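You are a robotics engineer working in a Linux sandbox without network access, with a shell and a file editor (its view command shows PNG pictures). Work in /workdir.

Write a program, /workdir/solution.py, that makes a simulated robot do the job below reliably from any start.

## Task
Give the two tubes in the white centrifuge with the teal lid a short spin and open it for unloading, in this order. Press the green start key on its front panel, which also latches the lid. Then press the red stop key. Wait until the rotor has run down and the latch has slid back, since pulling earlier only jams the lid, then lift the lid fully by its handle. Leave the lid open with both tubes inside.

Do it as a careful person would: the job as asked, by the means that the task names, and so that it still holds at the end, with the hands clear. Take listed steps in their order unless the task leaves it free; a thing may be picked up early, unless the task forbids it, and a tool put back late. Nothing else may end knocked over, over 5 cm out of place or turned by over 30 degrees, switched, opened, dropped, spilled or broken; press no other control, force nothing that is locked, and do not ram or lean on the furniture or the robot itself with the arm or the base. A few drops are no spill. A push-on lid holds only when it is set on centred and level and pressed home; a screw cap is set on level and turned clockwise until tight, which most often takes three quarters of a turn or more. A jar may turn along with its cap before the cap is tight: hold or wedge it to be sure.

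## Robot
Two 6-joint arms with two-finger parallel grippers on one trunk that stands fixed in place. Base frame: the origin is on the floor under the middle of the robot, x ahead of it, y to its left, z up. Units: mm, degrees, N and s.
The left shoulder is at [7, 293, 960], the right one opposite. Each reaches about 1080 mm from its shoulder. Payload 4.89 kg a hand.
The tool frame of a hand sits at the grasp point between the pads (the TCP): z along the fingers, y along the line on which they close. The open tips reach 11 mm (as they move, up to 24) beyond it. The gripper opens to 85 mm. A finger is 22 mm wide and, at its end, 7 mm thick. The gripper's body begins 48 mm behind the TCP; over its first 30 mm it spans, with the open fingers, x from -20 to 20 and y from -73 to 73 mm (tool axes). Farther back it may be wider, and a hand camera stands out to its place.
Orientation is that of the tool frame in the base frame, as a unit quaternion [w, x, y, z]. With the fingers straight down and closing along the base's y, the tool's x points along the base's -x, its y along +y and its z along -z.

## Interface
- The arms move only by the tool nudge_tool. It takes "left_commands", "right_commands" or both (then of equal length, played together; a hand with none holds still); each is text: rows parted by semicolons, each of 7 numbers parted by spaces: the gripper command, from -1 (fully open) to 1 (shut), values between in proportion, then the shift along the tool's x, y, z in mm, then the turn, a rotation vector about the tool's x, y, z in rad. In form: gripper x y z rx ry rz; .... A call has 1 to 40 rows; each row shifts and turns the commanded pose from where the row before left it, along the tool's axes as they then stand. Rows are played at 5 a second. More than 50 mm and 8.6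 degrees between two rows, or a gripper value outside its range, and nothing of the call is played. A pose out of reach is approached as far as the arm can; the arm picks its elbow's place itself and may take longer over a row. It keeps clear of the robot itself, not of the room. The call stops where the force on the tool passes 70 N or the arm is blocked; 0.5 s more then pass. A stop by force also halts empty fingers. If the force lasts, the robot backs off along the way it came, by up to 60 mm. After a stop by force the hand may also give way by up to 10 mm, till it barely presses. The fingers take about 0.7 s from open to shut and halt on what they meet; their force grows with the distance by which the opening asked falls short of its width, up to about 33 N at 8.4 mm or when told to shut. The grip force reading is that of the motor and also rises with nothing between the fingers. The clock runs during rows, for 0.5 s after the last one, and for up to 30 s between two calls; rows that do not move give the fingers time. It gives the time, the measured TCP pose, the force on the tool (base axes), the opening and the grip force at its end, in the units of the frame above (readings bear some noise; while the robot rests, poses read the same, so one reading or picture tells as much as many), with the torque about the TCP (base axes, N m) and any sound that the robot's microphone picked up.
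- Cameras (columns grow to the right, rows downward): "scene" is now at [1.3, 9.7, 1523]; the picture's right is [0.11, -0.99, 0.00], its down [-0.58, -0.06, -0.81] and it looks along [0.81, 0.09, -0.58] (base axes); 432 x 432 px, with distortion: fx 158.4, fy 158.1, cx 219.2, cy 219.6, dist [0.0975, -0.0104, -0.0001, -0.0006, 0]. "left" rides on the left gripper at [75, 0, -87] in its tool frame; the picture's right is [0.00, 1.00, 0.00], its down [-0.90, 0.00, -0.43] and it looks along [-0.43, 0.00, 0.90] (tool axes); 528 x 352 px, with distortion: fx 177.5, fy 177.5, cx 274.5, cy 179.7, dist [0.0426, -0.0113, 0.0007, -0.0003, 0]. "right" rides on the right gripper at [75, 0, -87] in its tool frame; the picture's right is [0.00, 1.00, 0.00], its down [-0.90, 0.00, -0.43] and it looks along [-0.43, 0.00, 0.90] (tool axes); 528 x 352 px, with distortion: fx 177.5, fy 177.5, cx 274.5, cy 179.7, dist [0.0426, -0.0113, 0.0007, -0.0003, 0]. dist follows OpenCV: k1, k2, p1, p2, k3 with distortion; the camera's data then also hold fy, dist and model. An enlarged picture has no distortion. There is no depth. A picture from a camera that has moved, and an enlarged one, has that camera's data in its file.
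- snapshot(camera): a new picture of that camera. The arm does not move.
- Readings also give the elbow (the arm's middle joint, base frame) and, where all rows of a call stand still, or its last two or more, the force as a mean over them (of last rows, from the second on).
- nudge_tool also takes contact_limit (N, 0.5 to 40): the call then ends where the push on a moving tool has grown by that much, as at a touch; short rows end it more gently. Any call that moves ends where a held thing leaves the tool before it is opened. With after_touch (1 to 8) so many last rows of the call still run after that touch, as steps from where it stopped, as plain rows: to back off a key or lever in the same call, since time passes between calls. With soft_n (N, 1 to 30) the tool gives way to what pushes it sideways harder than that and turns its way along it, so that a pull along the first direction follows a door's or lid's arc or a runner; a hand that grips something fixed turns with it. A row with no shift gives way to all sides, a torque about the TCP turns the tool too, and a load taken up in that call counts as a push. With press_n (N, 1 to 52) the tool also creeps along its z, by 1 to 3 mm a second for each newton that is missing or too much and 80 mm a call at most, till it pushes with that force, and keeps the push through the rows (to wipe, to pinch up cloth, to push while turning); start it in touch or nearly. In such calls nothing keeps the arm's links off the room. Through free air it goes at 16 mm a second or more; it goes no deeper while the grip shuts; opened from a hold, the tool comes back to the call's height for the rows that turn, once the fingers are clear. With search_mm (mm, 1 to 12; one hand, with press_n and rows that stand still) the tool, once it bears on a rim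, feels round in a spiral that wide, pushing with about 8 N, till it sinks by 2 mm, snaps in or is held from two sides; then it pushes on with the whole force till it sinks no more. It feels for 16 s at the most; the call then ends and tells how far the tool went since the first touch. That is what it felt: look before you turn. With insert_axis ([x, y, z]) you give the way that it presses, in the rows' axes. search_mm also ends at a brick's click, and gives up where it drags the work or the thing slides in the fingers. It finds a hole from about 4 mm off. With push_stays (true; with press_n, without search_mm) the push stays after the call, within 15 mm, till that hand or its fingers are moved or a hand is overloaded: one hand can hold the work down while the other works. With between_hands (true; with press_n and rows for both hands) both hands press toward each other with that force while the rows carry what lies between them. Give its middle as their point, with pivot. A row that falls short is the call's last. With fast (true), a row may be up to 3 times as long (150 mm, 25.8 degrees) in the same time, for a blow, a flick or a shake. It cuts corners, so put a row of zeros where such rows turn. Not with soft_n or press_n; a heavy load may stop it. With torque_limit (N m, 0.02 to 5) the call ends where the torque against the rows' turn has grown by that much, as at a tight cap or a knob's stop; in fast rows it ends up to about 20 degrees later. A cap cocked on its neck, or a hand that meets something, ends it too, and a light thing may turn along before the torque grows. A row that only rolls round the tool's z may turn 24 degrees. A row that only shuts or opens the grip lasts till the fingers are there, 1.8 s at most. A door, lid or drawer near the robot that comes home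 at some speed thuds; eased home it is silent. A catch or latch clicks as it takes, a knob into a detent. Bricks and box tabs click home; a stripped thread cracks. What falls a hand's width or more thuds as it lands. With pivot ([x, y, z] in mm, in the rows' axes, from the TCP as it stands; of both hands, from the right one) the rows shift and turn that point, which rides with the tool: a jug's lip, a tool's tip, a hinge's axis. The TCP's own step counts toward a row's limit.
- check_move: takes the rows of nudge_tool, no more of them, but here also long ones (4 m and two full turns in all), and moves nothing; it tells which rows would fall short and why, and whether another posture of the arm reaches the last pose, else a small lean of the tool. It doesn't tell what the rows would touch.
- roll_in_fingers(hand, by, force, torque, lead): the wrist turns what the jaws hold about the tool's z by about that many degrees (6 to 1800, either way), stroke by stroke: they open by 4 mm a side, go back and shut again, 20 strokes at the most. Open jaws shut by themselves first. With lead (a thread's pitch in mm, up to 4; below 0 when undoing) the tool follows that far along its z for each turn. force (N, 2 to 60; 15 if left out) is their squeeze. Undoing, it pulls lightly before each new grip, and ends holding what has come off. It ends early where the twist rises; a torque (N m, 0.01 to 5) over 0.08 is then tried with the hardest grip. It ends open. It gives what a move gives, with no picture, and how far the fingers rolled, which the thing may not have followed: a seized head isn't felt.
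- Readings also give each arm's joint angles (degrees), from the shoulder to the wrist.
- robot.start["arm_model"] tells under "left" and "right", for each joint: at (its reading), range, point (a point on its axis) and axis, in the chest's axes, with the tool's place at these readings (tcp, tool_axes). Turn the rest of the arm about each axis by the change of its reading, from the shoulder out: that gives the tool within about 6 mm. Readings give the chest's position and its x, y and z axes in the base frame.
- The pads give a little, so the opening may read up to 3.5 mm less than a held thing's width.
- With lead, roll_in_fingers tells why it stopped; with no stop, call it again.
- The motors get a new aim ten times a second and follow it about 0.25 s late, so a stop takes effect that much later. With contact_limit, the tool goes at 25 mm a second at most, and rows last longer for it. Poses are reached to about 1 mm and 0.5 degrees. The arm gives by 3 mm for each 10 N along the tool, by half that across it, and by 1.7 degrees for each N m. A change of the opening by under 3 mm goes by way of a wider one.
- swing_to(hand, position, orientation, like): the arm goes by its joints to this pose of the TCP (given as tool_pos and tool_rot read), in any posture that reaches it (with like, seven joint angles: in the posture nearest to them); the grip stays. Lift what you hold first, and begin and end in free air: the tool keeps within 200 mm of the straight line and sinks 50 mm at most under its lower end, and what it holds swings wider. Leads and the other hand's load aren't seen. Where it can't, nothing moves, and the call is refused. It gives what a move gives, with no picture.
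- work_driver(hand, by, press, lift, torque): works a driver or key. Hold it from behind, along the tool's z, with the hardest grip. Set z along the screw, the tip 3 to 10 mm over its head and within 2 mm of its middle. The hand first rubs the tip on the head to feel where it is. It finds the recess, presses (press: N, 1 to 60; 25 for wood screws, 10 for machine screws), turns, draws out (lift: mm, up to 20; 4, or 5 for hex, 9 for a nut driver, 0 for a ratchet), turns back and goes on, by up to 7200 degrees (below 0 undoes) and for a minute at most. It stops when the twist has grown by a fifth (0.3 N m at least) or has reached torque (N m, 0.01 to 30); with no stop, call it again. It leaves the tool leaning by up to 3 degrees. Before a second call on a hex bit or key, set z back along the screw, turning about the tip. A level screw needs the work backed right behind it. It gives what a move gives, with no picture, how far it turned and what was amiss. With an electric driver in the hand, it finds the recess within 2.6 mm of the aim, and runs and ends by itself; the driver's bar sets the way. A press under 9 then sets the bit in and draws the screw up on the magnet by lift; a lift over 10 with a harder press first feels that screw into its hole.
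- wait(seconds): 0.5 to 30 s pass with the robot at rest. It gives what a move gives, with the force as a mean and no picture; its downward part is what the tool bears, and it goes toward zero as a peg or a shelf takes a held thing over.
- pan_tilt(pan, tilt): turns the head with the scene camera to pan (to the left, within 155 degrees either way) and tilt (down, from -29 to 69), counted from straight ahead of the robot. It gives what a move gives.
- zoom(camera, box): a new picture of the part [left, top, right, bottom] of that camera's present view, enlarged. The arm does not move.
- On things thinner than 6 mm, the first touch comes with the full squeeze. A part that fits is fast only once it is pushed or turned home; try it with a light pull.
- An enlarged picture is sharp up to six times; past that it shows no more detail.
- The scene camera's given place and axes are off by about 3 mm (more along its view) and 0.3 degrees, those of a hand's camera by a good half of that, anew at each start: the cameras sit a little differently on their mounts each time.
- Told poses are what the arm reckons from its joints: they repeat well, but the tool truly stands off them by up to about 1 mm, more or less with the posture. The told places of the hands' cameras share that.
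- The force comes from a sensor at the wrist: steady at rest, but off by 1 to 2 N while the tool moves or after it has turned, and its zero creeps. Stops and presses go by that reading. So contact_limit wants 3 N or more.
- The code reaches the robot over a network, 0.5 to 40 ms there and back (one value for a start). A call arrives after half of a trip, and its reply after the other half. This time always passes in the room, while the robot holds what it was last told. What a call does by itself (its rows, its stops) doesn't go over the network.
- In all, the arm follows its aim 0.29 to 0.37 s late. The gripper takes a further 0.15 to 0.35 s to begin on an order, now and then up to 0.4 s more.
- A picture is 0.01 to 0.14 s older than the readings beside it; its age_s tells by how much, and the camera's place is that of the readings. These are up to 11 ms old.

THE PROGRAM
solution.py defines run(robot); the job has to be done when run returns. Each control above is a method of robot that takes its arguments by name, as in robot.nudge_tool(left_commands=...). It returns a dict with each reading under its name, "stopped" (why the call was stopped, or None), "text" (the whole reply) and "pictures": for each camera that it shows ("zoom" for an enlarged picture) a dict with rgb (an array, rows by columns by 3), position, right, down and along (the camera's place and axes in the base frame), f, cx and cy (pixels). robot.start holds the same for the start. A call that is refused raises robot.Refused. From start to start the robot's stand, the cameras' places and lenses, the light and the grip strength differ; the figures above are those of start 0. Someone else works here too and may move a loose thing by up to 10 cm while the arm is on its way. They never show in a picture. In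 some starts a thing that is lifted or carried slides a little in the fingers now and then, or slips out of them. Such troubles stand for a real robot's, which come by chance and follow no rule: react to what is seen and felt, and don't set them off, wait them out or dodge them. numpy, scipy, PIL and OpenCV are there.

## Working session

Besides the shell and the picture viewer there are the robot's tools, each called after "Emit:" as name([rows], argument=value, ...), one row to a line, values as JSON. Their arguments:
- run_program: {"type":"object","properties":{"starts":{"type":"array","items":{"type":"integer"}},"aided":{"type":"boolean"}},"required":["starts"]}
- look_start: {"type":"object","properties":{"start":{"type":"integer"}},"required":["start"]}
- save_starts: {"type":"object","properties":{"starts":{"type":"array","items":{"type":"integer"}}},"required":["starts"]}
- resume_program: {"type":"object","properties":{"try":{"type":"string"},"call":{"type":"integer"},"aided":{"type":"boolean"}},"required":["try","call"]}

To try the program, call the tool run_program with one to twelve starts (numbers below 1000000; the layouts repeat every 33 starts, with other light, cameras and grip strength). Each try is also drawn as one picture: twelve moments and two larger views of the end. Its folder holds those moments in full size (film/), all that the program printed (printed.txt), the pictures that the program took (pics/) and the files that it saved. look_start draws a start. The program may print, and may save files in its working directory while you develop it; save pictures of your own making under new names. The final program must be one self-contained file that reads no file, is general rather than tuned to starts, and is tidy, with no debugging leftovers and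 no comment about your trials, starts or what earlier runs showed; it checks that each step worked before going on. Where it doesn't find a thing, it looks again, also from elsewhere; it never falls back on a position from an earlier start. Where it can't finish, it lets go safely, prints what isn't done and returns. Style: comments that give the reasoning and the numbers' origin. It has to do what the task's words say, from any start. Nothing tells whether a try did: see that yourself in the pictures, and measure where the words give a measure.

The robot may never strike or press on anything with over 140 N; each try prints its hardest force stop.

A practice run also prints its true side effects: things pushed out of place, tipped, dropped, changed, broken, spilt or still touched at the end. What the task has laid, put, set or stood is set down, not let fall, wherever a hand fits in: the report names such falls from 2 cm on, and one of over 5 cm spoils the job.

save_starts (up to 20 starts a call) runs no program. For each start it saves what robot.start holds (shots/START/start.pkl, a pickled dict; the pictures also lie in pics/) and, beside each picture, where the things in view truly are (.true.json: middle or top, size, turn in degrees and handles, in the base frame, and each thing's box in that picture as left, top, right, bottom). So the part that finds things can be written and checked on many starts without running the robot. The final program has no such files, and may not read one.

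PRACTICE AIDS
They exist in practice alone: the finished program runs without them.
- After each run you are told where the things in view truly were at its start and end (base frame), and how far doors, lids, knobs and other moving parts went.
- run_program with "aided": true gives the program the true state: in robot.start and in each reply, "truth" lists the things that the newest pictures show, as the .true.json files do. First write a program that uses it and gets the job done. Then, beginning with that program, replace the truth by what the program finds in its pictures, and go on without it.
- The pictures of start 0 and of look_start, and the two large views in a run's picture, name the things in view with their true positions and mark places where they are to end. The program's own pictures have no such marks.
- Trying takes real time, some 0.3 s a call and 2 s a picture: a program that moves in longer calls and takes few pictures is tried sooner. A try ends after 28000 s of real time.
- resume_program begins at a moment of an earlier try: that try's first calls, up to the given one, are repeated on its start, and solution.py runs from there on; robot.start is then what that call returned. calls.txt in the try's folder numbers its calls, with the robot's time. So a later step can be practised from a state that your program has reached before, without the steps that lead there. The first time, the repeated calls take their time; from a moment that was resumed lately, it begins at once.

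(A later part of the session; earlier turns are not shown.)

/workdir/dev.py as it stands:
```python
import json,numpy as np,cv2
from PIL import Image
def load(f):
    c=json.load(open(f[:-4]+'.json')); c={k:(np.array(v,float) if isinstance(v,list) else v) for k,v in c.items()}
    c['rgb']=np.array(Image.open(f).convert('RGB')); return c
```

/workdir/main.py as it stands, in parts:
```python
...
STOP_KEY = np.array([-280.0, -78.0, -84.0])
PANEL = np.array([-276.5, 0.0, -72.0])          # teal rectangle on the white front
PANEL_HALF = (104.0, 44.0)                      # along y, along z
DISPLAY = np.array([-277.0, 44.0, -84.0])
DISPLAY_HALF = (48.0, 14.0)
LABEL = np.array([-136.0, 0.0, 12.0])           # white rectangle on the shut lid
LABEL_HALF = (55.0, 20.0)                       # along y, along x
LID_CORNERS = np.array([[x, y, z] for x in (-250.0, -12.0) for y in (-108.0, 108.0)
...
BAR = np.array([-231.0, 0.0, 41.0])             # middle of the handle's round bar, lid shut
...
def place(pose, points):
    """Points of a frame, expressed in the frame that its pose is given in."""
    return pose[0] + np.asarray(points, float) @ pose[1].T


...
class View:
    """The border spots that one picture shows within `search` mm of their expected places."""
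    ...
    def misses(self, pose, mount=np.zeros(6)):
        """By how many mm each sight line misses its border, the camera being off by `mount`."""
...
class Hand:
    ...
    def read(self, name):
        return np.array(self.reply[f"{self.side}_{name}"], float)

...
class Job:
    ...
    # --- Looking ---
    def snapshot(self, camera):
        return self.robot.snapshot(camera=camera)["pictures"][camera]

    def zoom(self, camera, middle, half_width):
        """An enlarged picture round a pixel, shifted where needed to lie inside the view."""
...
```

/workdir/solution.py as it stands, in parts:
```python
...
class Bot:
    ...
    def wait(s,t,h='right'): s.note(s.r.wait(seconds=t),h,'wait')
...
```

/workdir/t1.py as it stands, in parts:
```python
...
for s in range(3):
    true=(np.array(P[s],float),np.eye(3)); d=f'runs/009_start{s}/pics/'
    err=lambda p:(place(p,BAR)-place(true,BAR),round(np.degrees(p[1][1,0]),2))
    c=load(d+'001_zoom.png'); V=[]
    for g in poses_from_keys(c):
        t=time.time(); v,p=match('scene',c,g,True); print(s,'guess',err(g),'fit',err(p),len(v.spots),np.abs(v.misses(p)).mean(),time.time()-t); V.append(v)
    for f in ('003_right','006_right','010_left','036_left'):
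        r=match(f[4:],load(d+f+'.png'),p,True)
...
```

View /workdir/pics/a.png

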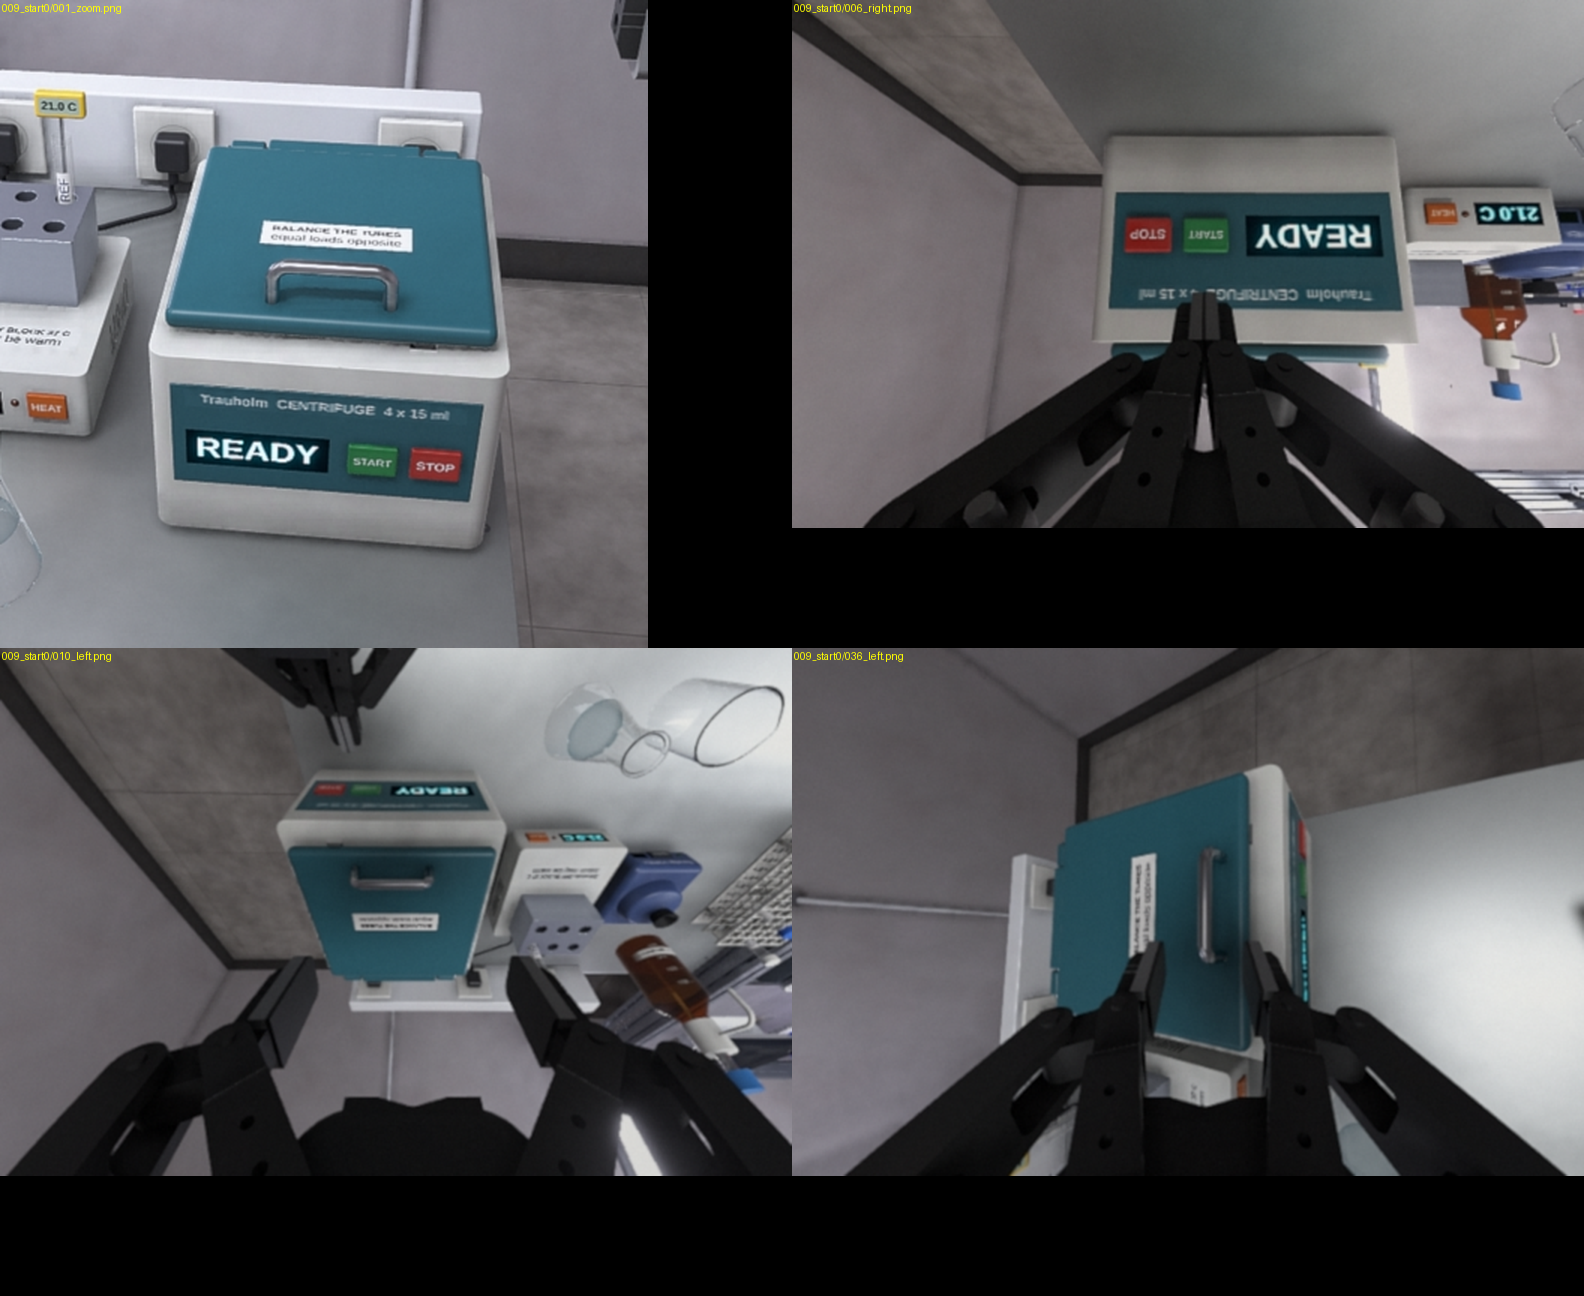

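```bash
cd /workdir && cat > cal.py <<'EOF'
from dev import *; import main; from main import *
np.set_printoptions(precision=2,suppress=True,linewidth=200)
P={0:[906,22.45,1024],1:[856,122.45,1024],2:[856,72.45,1024]}
main.LABEL=np.array([-145.,0,12]); main.LABEL_HALF=(55.,16.)
for it in range(3):
  obs=[]
  for s in range(3):
    true=(np.array(P[s],float),np.eye(3)); d=f'runs/009_start{s}/pics/'
    for f in ('001_zoom','003_right','004_zoom','006_right','010_left','036_left'):
        cam={'001_zoom':'scene','004_zoom':'right'}.get(f,f[4:])
        c=load(d+f+'.png'); v=View(cam,c,true,10.0 if cam=='scene' else 7,True)
        if len(v.spots)==0 or not v.usable: print(s,f,'few',len(v.spots)); continue
        obs.append((s,cam,f,v,true))
  keys=sorted({(o[0],o[1]) for o in obs})
  P0,PH,L0,LH=main.PANEL.copy(),np.array(main.PANEL_HALF),main.LABEL.copy(),np.array(main.LABEL_HALF)
  def res(x,show=False):
    out=[x[10:]]
    for s,cam,f,v,true in obs:
        sp0=v.spots.copy(); sp=sp0.copy(); pan=sp0[:,2]<0
        sp[pan]=P0+x[:3]+(sp0[pan]-P0)*[1,1+x[3]/PH[0],1+x[4]/PH[1]]
        sp[~pan]=L0+x[5:8]+(sp0[~pan]-L0)*[1+x[9]/LH[1],1+x[8]/LH[0],1]
        k=keys.index((s,cam)); m=x[10+6*k:16+6*k]*np.array([3,3,5,.3,.3,.3])*(1 if cam=='scene' else .55)
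        v.spots=sp; e=v.misses(true,m); v.spots=sp0; out.append(e)
        if show: print(s,f,pan.sum(),(~pan).sum(),np.median(np.abs(e)).round(2),np.abs(e).max().round(1),m)
    return np.concatenate(out)
  x=least_squares(res,np.zeros(10+6*len(keys)),loss='soft_l1',f_scale=.7).x
  main.PANEL=P0+x[:3]; main.PANEL_HALF=tuple(PH+x[3:5]); main.LABEL=L0+x[5:8]; main.LABEL_HALF=tuple(LH+x[8:10])
  print(main.PANEL,np.array(main.PANEL_HALF),main.LABEL,np.array(main.LABEL_HALF))
res(x,True)
EOF
python3 cal.py; sed -n 322,345p main.py
```

```text
[-274.63   -0.44  -74.5 ] [104.99  44.95] [-145.47   -0.72   12.96] [55.2  15.47]
[-274.37   -0.42  -74.57] [104.98  44.95] [-145.65   -0.72   13.15] [55.16 15.47]
[-274.41   -0.47  -74.6 ] [105.    44.94] [-145.52   -0.75   13.03] [55.19 15.49]
0 001_zoom 32 32 0.07 0.3 [ 0.4  -0.04 -1.99 -0.07  0.12  0.16]
0 003_right 32 8 0.13 0.8 [-0.12  1.4  -0.32 -0.17 -0.23 -0.07]
0 004_zoom 24 12 0.2 0.5 [-0.12  1.4  -0.32 -0.17 -0.23 -0.07]
0 006_right 31 0 0.14 0.4 [-0.12  1.4  -0.32 -0.17 -0.23 -0.07]
0 010_left 9 32 0.18 0.6 [1.07 3.83 3.71 0.46 0.04 0.  ]
0 036_left 0 22 0.27 0.7 [1.07 3.83 3.71 0.46 0.04 0.  ]
1 001_zoom 32 30 0.17 0.5 [ 0.18  1.57  5.37 -0.08 -0.01 -0.04]
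1 003_right 32 5 0.18 1.3 [-0.49  0.53 -1.76 -0.03 -0.02 -0.14]
1 004_zoom 24 12 0.19 0.4 [-0.49  0.53 -1.76 -0.03 -0.02 -0.14]
1 006_right 31 0 0.16 0.5 [-0.49  0.53 -1.76 -0.03 -0.02 -0.14]
1 010_left 2 32 0.38 2.3 [-2.87  0.18 -0.49 -0.12  0.81  0.01]
1 036_left 0 22 0.35 0.7 [-2.87  0.18 -0.49 -0.12  0.81  0.01]
2 001_zoom 32 32 0.07 0.3 [ 0.03  0.01 -2.35  0.09 -0.01 -0.03]
2 003_right 32 10 0.13 0.5 [-0.52  0.05  3.63 -0.03  0.03 -0.01]
2 004_zoom 24 22 0.19 4.1 [-0.52  0.05  3.63 -0.03  0.03 -0.01]
2 006_right 31 0 0.21 0.4 [-0.52  0.05  3.63 -0.03  0.03 -0.01]
2 010_left 0 30 0.18 0.5 [ 3.17 -0.08  2.25 -0.04 -0.19  0.05]
2 036_left 0 22 0.29 0.6 [ 3.17 -0.08  2.25 -0.04 -0.19  0.05]
    They are nearly black while the latch is back; the bright bolt fills them when it is shot.
    """
    step = 0.2
    patch = grid(BOLT, Y, pitched(55.0)[:, 0], (18.0, 9.0), step)
    green = colours_at(picture, place(pose, patch))[..., 1]
    green = cv2.blur(green, (5, 13))                        # 1 x 2.6 mm fits inside a gap
    filled = cv2.morphologyEx(green, cv2.MORPH_CLOSE, np.ones((1, 27), np.uint8))
    return float(np.max((filled - green) / (filled + 5.0)))


def lid_angle(picture, pose):
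    """The opening at which the lid's outline best covers the teal in the picture, or None."""
    teal = is_teal(cv2.blur(picture["rgb"], (3, 3)))
    # Handle, label, glare and fingers hide some teal, so other colours cost only a little.
    worth = np.where(teal, 1.0, -0.4)
    # Points along all edges, since the lens bends them.
    frame = np.concatenate([np.linspace(a, b, 5) for a in LID_CORNERS for b in LID_CORNERS
                            if np.sum(a != b) == 1])
    angles, scores = np.arange(0.0, 105.0, 0.5), []
    for angle in angles:
        pixels = project(picture, place(pose, frame @ turn(Y, angle).T))
        outline = np.zeros(teal.shape, np.uint8)
        cv2.fillConvexPoly(outline, cv2.convexHull(np.round(pixels).astype(np.int32)), 1)
        scores.append(worth[outline > 0].sum())
```

```bash
cd /workdir && python3 - <<'EOF'
s=open('main.py').read()
s=s.replace("PANEL = np.array([-276.5, 0.0, -72.0]) ","PANEL = np.array([-274.5, 0.0, -74.5]) ").replace("PANEL_HALF = (104.0, 44.0)","PANEL_HALF = (105.0, 45.0)")
s=s.replace("LABEL = np.array([-136.0, 0.0, 12.0])","LABEL = np.array([-145.5, 0.0, 13.0])").replace("LABEL_HALF = (55.0, 20.0)","LABEL_HALF = (55.0, 15.5)")
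s=s.replace('''    def snapshot(self, camera):
        return self.robot''','''    def snapshot(self, camera):
        # A picture is a little older than the camera's told place, so the arm settles first.
        self.robot.wait(seconds=0.5)
        return self.robot''')
open('main.py','w').write(s)
EOF
python3 t1.py | tail -22
cat > dbg.py <<'EOF'


# ---- development logging ----
_run = run
class _Log:
    def __init__(s, r): s.r = r; s.start = r.start; s.Refused = r.Refused; s.n = 0
    def __getattr__(s, name):
        f = getattr(s.r, name)
        def g(**kw):
            s.n += 1
            r = f(**kw)
            if name == 'nudge_tool':
                h = 'left' if 'left_commands' in kw else 'right'
                ex = [l for l in r['text'].split('\n') if not l.startswith(('left_','right_','chest','head','time_s','right joints allow','left joints allow'))]
                print(s.n, 't', r['time_s'], h, len(kw[h+'_commands'].split(';')), kw.get('contact_limit'), r[h+'_tool_pos'], 'F', r[h+'_contact_force'], 'w', r[h+'_grip_width'], r[h+'_gripper_force'], 'q', np.round(r[h+'_joint angles']).astype(int).tolist(), 'stop', r['stopped'], ex, [t['now'] for t in r.get('truth', []) if 'now' in t])
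            elif name != 'check_move':
                print(s.n, name, kw)
            return r
        return g
def _wrap(name):
    f = globals()[name]
    def g(*a, **k):
        v = f(*a, **k)
        if name == 'fit_pose':
            if len(a[0]) > 1: print('   fused', np.round(v[0], 1), 'bar-', np.round(place(v, BAR) - BAR, 1), round(np.degrees(v[1][1, 0]), 2))
        elif name == 'match':
            print('   match', a[0], v and (len(v[0].spots), np.round(place(v[1], BAR) - BAR, 1), round(np.degrees(v[1][1][1, 0]), 2), np.median(np.abs(v[0].misses(v[1]))).round(2)))
        else: print('  ', name, v)
        return v
    globals()[name] = g
for _n in ('fit_pose', 'match', 'read_display', 'latch_gap', 'lid_angle', 'tubes_inside'): _wrap(_n)
_sp = Job.steepest_pitch
def _sp2(self, *a):
    v = _sp(self, *a); print('   pitch', v); return v
Job.steepest_pitch = _sp2
def run(robot): _run(_Log(robot))
EOF
cat main.py dbg.py > solution.py
```

```text
0 guess (array([3.36, 2.1 , 1.18]), np.float64(0.45)) fit (array([ 1.93,  1.89, -0.51]), np.float64(0.12)) 64 0.31686258520219746 0.12848758697509766
   003_right (array([-0.57,  0.89, -2.15]), np.float64(-0.07)) 43 0.21 fused (array([-0.01,  0.94, -2.02]), np.float64(0.02))
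   006_right (array([-0.39,  0.41, -2.02]), np.float64(0.15)) 30 0.11 fused (array([ 0.01,  0.69, -1.84]), np.float64(0.07))
   010_left (array([-2.75, -1.95,  1.48]), np.float64(0.01)) 41 0.32 fused (array([-0.81, -0.39, -0.95]), np.float64(-0.02))
   036_left (array([-3.06, -1.6 ,  6.37]), np.float64(-0.2)) 22 0.09 fused (array([ 0.76, -1.32,  0.46]), np.float64(-0.05))
['ready', 'spinning', 'stopped'] [0.66, 0.41, 0.66] [3.0, 70.0, 94.5, 95.0] True
1 guess (array([-1.61, -1.05,  8.03]), np.float64(-0.45)) fit (array([-2.93, -0.61,  6.03]), np.float64(-0.18)) 64 0.20076332084583134 0.0953669548034668
   003_right (array([ 1.39,  0.34, -1.06]), np.float64(-0.67)) 37 0.39 fused (array([ 0.7 ,  0.09, -0.22]), np.float64(-0.35))
   006_right (array([ 2.21,  0.01, -1.03]), np.float64(0.45)) 31 0.15 fused (array([ 0.96,  0.06, -0.3 ]), np.float64(-0.32))
   010_left (array([-3.27, -3.19,  1.68]), np.float64(-0.02)) 35 0.07 fused (array([-1.23, -1.14,  0.24]), np.float64(-0.37))
   036_left (array([ 1.53, -1.98, -0.86]), np.float64(-0.07)) 23 0.09 fused (array([-1.88, -0.89,  0.  ]), np.float64(-0.34))
['ready', 'spinning', 'stopped'] [0.68, 0.48, 0.68] [1.5, 69.5, 94.5, 94.5] True
2 guess (array([ 3.25, -0.53, -0.91]), np.float64(-0.24)) fit (array([ 1.4 , -0.34, -1.74]), np.float64(-0.19)) 64 0.28508152990877256 0.1215813159942627
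   003_right (array([-3.88, -0.26,  0.56]), np.float64(-0.35)) 42 0.18 fused (array([-2.78, -0.34,  0.15]), np.float64(-0.26))
   006_right (array([-3.32, -0.07,  0.21]), np.float64(0.38)) 31 0.13 fused (array([-2.76, -0.14,  0.06]), np.float64(-0.27))
   010_left (array([-2.  , -2.6 ,  1.68]), np.float64(0.1)) 32 0.09 fused (array([-2.04, -0.95,  0.53]), np.float64(-0.3))
   036_left (array([ 3.05, -1.92,  1.35]), np.float64(0.32)) 22 0.06 fused (array([-0.  ,  0.12,  0.71]), np.float64(-0.21))
['ready', 'spinning', 'stopped'] [0.67, 0.48, 0.69] [4.0, 69.5, 95.5, 95.5] True
[0.75, 0.69, 0.72, 0.7, 0.69, 0.38, 0.45, 0.34, 0.37, 0.39]
[[-0.25 -0.87  0.43]
 [-0.87  0.   -0.5 ]
 [ 0.43 -0.5  -0.75]]
```

Emit:
run_program(starts=[3,4,5])

```text
start 3: the program ran to its end; ended at 102 s after 79 calls; force stops 0; side effects: none; picture: runs/011_start3/film.png
truly, at the start (base frame, mm): centrifuge start key middle [628.0, -13.0, 940.0], slid to -0.0 (shut 0.0, open 2.0); centrifuge stop key middle [628.0, -56.0, 940.0], slid to -0.0 (shut 0.0, open 2.0); centrifuge lid middle [779.0, 22.0, 1028.0], turned to -0.0 degrees (shut 0.0, open 95.0)
truly, at the end (base frame, mm): centrifuge start key middle [628.0, -13.0, 940.0], slid to -0.0 (shut 0.0, open 2.0); centrifuge stop key middle [628.0, -56.0, 940.0], slid to -0.0 (shut 0.0, open 2.0); centrifuge lid middle [921.0, 22.0, 1151.0], turned to 95.0 degrees (shut 0.0, open 95.0)
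truly, parts that move: centrifuge start key slides from 0 (shut) to 2 (open) mm: -0 at the start, -0 to -0 on the way, -0 at the end; centrifuge stop key slides from 0 (shut) to 2 (open) mm: -0 at the start, -0 to -0 on the way, -0 at the end; centrifuge lid turns from 0 (shut) to 95 (open) degrees: -0 at the start, -0 to 95 on the way, 95 at the end; heater key slides from 0 (shut) to 2 (open) mm: -0 at the start, -0 to -0 on the way, -0 at the end; centrifuge lock bolt slides from 0 (shut) to 18 (open) mm: 18 at the start, 18 to 18 on the way, 18 at the end; centrifuge rotor turns from 0 (shut) to 360 (open) degrees: 4086 at the start, 4086 to 4086 on the way, 4086 at the end
 t 65.8 left 5 None [805.9, 41.0, 1294.5] F [-0.2, -0.7, -0.4] w 18.5 0.1 q [13, 42, 0, 18, 85, 75, 103] stop None [] []
50 wait {'seconds': 0.5}
51 snapshot {'camera': 'left'}
   lid_angle None
Setback: the lid is not where the hand let go of it
52 t 68.6 left 5 None [790.3, 57.7, 1336.1] F [0.0, -1.0, -0.2] w 18.5 0.0 q [12, 47, 0, 2, 72, 74, 102] stop None ['left hand out of reach, approached as far as the arm can: row 5 (row 5: joint 3 at its end (1 is at the shoulder); short by 13.0 mm and 0.0 degrees)'] []
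53 t 71.9 left 13 None [350.0, 163.4, 1369.5] F [-0.5, 1.3, 0.6] w 18.5 0.1 q [21, -7, 0, 62, 54, 90, 22] stop None [] []
54 wait {'seconds': 0.5}
55 snapshot {'camera': 'scene'}
56 zoom {'camera': 'scene', 'box': [139, 207, 251, 319]}
   match scene (32, array([ 905.6,   20.8, 1019. ]), np.float64(-0.06), np.float64(0.22))
   pitch 70.0
   pitch 61.0
67 t 76.2 left 12 None [735.6, 109.7, 1347.0] F [0.8, -0.5, 0.5] w 85.2 0.1 q [5, 20, 0, 50, 97, 62, 95] stop None [] []
68 wait {'seconds': 0.5}
69 snapshot {'camera': 'left'}
   lid_angle 60.5
70 t 79.1 left 6 None [737.2, 51.5, 1278.3] F [0.9, -0.9, -0.1] w 85.2 0.0 q [11, 19, 0, 64, 117, 66, 100] stop None [] []
71 t 80.4 left 3 None [754.0, 32.1, 1249.1] F [0.0, -0.7, 0.6] w 85.2 0.0 q [12, 22, 0, 65, 122, 67, 102] stop None [] []
72 t 82.5 left 7 8.0 [765.2, 16.6, 1224.8] F [0.5, -0.2, 0.1] w 85.2 0.0 q [13, 25, 0, 64, 124, 67, 102] stop None [] []
73 t 89.5 left 32 15.0 [895.1, 16.8, 1238.9] F [-0.5, 0.3, 0.2] w 85.2 0.2 q [11, 49, 0, 22, 104, 66, 100] stop None [] []
74 t 93.1 left 14 6.0 [917.5, 16.4, 1236.2] F [-2.6, 0.5, 1.4] w 85.9 0.9 q [11, 60, 0, 1, 96, 66, 100] stop stopped in row 14 (left hand): the force on the tool changed by as much as was asked; the commanded pose now lies on the row's line, as far along as the tool got ["stopped in row 14 (left hand): the force on the tool changed by as much as was asked; the commanded pose now lies on the row's line, as far along as the tool got"] []
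75 t 95.0 left 6 None [891.9, 47.4, 1279.6] F [-0.2, 0.4, -0.1] w 85.2 0.1 q [9, 50, 0, 14, 97, 64, 98] stop None [] []
76 t 97.1 left 6 None [735.4, 110.2, 1348.9] F [0.1, 0.6, -1.0] w 85.2 0.1 q [5, 20, 0, 50, 98, 62, 96] stop None [] []
77 wait {'seconds': 0.5}
78 snapshot {'camera': 'left'}
   lid_angle 96.5
   tubes_inside True
79 t 101.5 left 13 None [351.5, 163.9, 1369.0] F [-0.6, 1.6, 0.0] w 85.2 0.0 q [21, -8, 0, 62, 54, 90, 21] stop None [] []
Done: the tubes are spun and the lid is open.

start 4: the program ran to its end; ended at 118 s after 89 calls; force stops 0; side effects: none; picture: runs/011_start4/film.png
truly, at the start (base frame, mm): centrifuge start key middle [578.0, 87.0, 940.0], slid to -0.0 (shut 0.0, open 2.0); centrifuge stop key middle [578.0, 44.0, 940.0], slid to -0.0 (shut 0.0, open 2.0); centrifuge lid middle [729.0, 122.0, 1028.0], turned to -0.0 degrees (shut 0.0, open 95.0)
truly, at the end (base frame, mm): centrifuge start key middle [578.0, 87.0, 940.0], slid to -0.0 (shut 0.0, open 2.0); centrifuge stop key middle [578.0, 44.0, 940.0], slid to -0.0 (shut 0.0, open 2.0); centrifuge lid middle [871.0, 122.0, 1151.0], turned to 95.0 degrees (shut 0.0, open 95.0)
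truly, parts that move: centrifuge start key slides from 0 (shut) to 2 (open) mm: -0 at the start, -0 to -0 on the way, -0 at the end; centrifuge stop key slides from 0 (shut) to 2 (open) mm: -0 at the start, -0 to -0 on the way, -0 at the end; centrifuge lid turns from 0 (shut) to 95 (open) degrees: -0 at the start, -0 to 95 on the way, 95 at the end; heater key slides from 0 (shut) to 2 (open) mm: -0 at the start, -0 to -0 on the way, -0 at the end; centrifuge lock bolt slides from 0 (shut) to 18 (open) mm: 18 at the start, 18 to 18 on the way, 18 at the end; centrifuge rotor turns from 0 (shut) to 360 (open) degrees: 3924 at the start, 3924 to 3924 on the way, 3924 at the end
8] w 86.0 0.2 q [4, 41, 0, 30, 96, 61, 94] stop stopped in row 14 (left hand): the force on the tool changed by as much as was asked; the commanded pose now lies on the row's line, as far along as the tool got ["stopped in row 14 (left hand): the force on the tool changed by as much as was asked; the commanded pose now lies on the row's line, as far along as the tool got"] []
67 t 95.2 left 7 None [852.7, 147.9, 1296.0] F [1.0, -0.6, 0.4] w 85.2 0.0 q [1, 39, 0, 27, 88, 60, 91] stop None [] []
68 t 97.0 left 6 None [694.4, 212.3, 1355.9] F [0.7, 0.3, 0.7] w 85.2 0.0 q [-5, 10, 0, 61, 93, 58, 84] stop None [] []
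69 wait {'seconds': 0.5}
70 snapshot {'camera': 'left'}
   lid_angle 92.0
Setback: the lid stands at only 92 degrees
71 t 101.4 left 13 None [325.6, 209.4, 1368.9] F [2.7, -0.8, -0.9] w 85.2 0.0 q [15, -14, 0, 66, 52, 90, 15] stop None [] []
72 wait {'seconds': 0.5}
73 snapshot {'camera': 'scene'}
74 zoom {'camera': 'scene', 'box': [144, 137, 252, 245]}
75 zoom {'camera': 'scene', 'box': [135, 210, 243, 318]}
   match scene (32, array([ 862.5,  122.5, 1026.1]), np.float64(-0.23), np.float64(0.09))
   pitch 76.0
   pitch 68.0
82 t 105.8 left 13 None [692.7, 210.7, 1355.3] F [0.6, -0.5, 0.5] w 85.2 0.0 q [-5, 10, 0, 60, 92, 58, 84] stop None [] []
83 wait {'seconds': 0.5}
84 snapshot {'camera': 'left'}
   lid_angle 91.5
85 t 109.8 left 11 None [824.5, 153.1, 1309.5] F [0.4, 0.2, 0.0] w 85.2 0.1 q [1, 33, 0, 35, 91, 60, 91] stop None [] []
86 t 111.0 left 3 None [836.7, 132.4, 1276.8] F [1.4, -0.1, 0.2] w 85.2 0.1 q [2, 35, 0, 37, 95, 61, 92] stop None [] []
87 t 112.6 left 6 8.0 [841.2, 127.5, 1269.4] F [0.0, 0.1, 1.4] w 85.2 0.2 q [3, 35, 0, 38, 96, 61, 93] stop stopped in row 5 (left hand): the force on the tool changed by as much as was asked; the commanded pose now lies on the row's line, as far along as the tool got ["stopped in row 5 (left hand): the force on the tool changed by as much as was asked; the commanded pose now lies on the row's line, as far along as the tool got"] []
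Setback: the left hand was stopped: stopped in row 5 (left hand): the force on the tool changed by as much as was asked; the commanded pose now lies on the row's line, as far along as the tool got
88 t 114.2 left 5 None [821.3, 157.5, 1316.3] F [-1.3, -0.4, 1.1] w 85.2 0.1 q [1, 34, 0, 32, 88, 60, 90] stop None [] []
89 t 117.9 left 15 None [326.5, 209.3, 1368.1] F [1.6, -1.6, -1.0] w 85.2 0.1 q [15, -14, 0, 66, 53, 90, 15] stop None [] []
Not done: open the lid fully.

start 5: the program ran to its end; ended at 127 s after 95 calls; force stops 0; side effects: none; picture: runs/011_start5/film.png
truly, at the start (base frame, mm): centrifuge start key middle [578.0, 37.0, 940.0], slid to -0.0 (shut 0.0, open 2.0); centrifuge stop key middle [578.0, -6.0, 940.0], slid to -0.0 (shut 0.0, open 2.0); centrifuge lid middle [729.0, 72.0, 1028.0], turned to -0.0 degrees (shut 0.0, open 95.0)
truly, at the end (base frame, mm): centrifuge start key middle [578.0, 37.0, 940.0], slid to -0.0 (shut 0.0, open 2.0); centrifuge stop key middle [578.0, -6.0, 940.0], slid to -0.0 (shut 0.0, open 2.0); centrifuge lid middle [871.0, 72.0, 1151.0], turned to 95.0 degrees (shut 0.0, open 95.0)
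truly, parts that move: centrifuge start key slides from 0 (shut) to 2 (open) mm: -0 at the start, -0 to -0 on the way, -0 at the end; centrifuge stop key slides from 0 (shut) to 2 (open) mm: -0 at the start, -0 to -0 on the way, -0 at the end; centrifuge lid turns from 0 (shut) to 95 (open) degrees: -0 at the start, -0 to 95 on the way, 95 at the end; heater key slides from 0 (shut) to 2 (open) mm: -0 at the start, -0 to -0 on the way, -0 at the end; centrifuge lock bolt slides from 0 (shut) to 18 (open) mm: 18 at the start, 18 to 18 on the way, 18 at the end; centrifuge rotor turns from 0 (shut) to 360 (open) degrees: 3960 at the start, 3960 to 3960 on the way, 3960 at the end
] w 85.2 0.1 q [8, 18, 0, 64, 108, 63, 98] stop None [] []
65 t 82.0 left 6 8.0 [735.3, 67.3, 1244.6] F [0.4, 0.2, -0.1] w 85.2 0.0 q [9, 20, 0, 65, 111, 63, 99] stop None [] []
66 t 89.0 left 32 15.0 [843.4, 68.7, 1253.0] F [-1.9, -0.9, 1.7] w 85.2 0.1 q [8, 38, 0, 36, 100, 64, 98] stop None [] []
67 t 92.4 left 14 6.0 [869.9, 68.8, 1246.4] F [-0.7, 0.1, -0.1] w 85.2 0.0 q [8, 44, 0, 27, 96, 63, 98] stop None [] []
68 t 94.2 left 6 None [850.2, 98.4, 1294.7] F [-0.4, -0.7, -0.3] w 85.2 0.1 q [5, 41, 0, 23, 90, 62, 96] stop None [] []
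69 t 96.0 left 6 None [685.3, 162.1, 1355.4] F [0.7, 0.0, -0.3] w 85.2 0.0 q [0, 10, 0, 62, 97, 60, 90] stop None [] []
70 wait {'seconds': 0.5}
71 snapshot {'camera': 'left'}
   lid_angle 84.5
Setback: the lid stands at only 84 degrees
72 t 100.3 left 13 None [334.7, 195.3, 1367.9] F [-0.2, 2.8, 0.0] w 85.2 0.1 q [17, -12, 0, 65, 54, 90, 17] stop None [] []
73 wait {'seconds': 0.5}
74 snapshot {'camera': 'scene'}
75 zoom {'camera': 'scene', 'box': [168, 175, 247, 255]}
76 zoom {'camera': 'scene', 'box': [158, 229, 243, 315]}
   match scene (32, array([ 855.9,   71.2, 1024.8]), np.float64(0.17), np.float64(0.16))
   pitch 76.0
   pitch 68.0
83 t 104.6 left 13 None [686.4, 161.7, 1354.2] F [0.1, -0.2, 0.0] w 85.2 0.0 q [0, 10, 0, 61, 96, 61, 91] stop None [] []
84 wait {'seconds': 0.5}
85 snapshot {'camera': 'left'}
   lid_angle 85.0
86 t 108.1 left 9 None [790.8, 102.8, 1310.0] F [0.0, 0.2, -0.3] w 85.2 0.1 q [5, 29, 0, 42, 96, 62, 96] stop None [] []
87 t 109.5 left 3 None [803.1, 82.8, 1279.1] F [0.1, -0.3, 0.0] w 85.2 0.1 q [7, 31, 0, 43, 100, 63, 98] stop None [] []
88 t 111.5 left 7 8.0 [814.4, 67.6, 1254.3] F [-0.2, 0.8, -0.7] w 85.2 0.0 q [8, 32, 0, 45, 104, 63, 98] stop None [] []
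89 t 115.5 left 17 15.0 [843.0, 68.3, 1251.5] F [-1.1, 0.5, 1.9] w 85.2 0.0 q [8, 38, 0, 36, 101, 63, 98] stop None [] []
90 t 119.0 left 14 6.0 [869.1, 68.0, 1247.7] F [-1.7, -1.9, 3.5] w 86.4 0.5 q [8, 44, 0, 27, 97, 63, 98] stop None [] []
91 t 121.0 left 7 None [849.5, 98.4, 1293.0] F [0.9, -1.5, -0.9] w 85.2 0.0 q [5, 41, 0, 24, 90, 62, 96] stop None [] []
92 t 122.8 left 6 None [686.7, 161.6, 1354.9] F [0.9, -1.7, -0.3] w 85.2 0.0 q [0, 10, 0, 61, 97, 60, 91] stop None [] []
93 wait {'seconds': 0.5}
94 snapshot {'camera': 'left'}
   lid_angle 94.0
   tubes_inside True
95 t 127.0 left 13 None [334.6, 196.1, 1368.6] F [-0.1, 1.5, 0.2] w 85.2 0.0 q [17, -12, 0, 65, 53, 90, 16] stop None [] []
Done: the tubes are spun and the lid is open.
```

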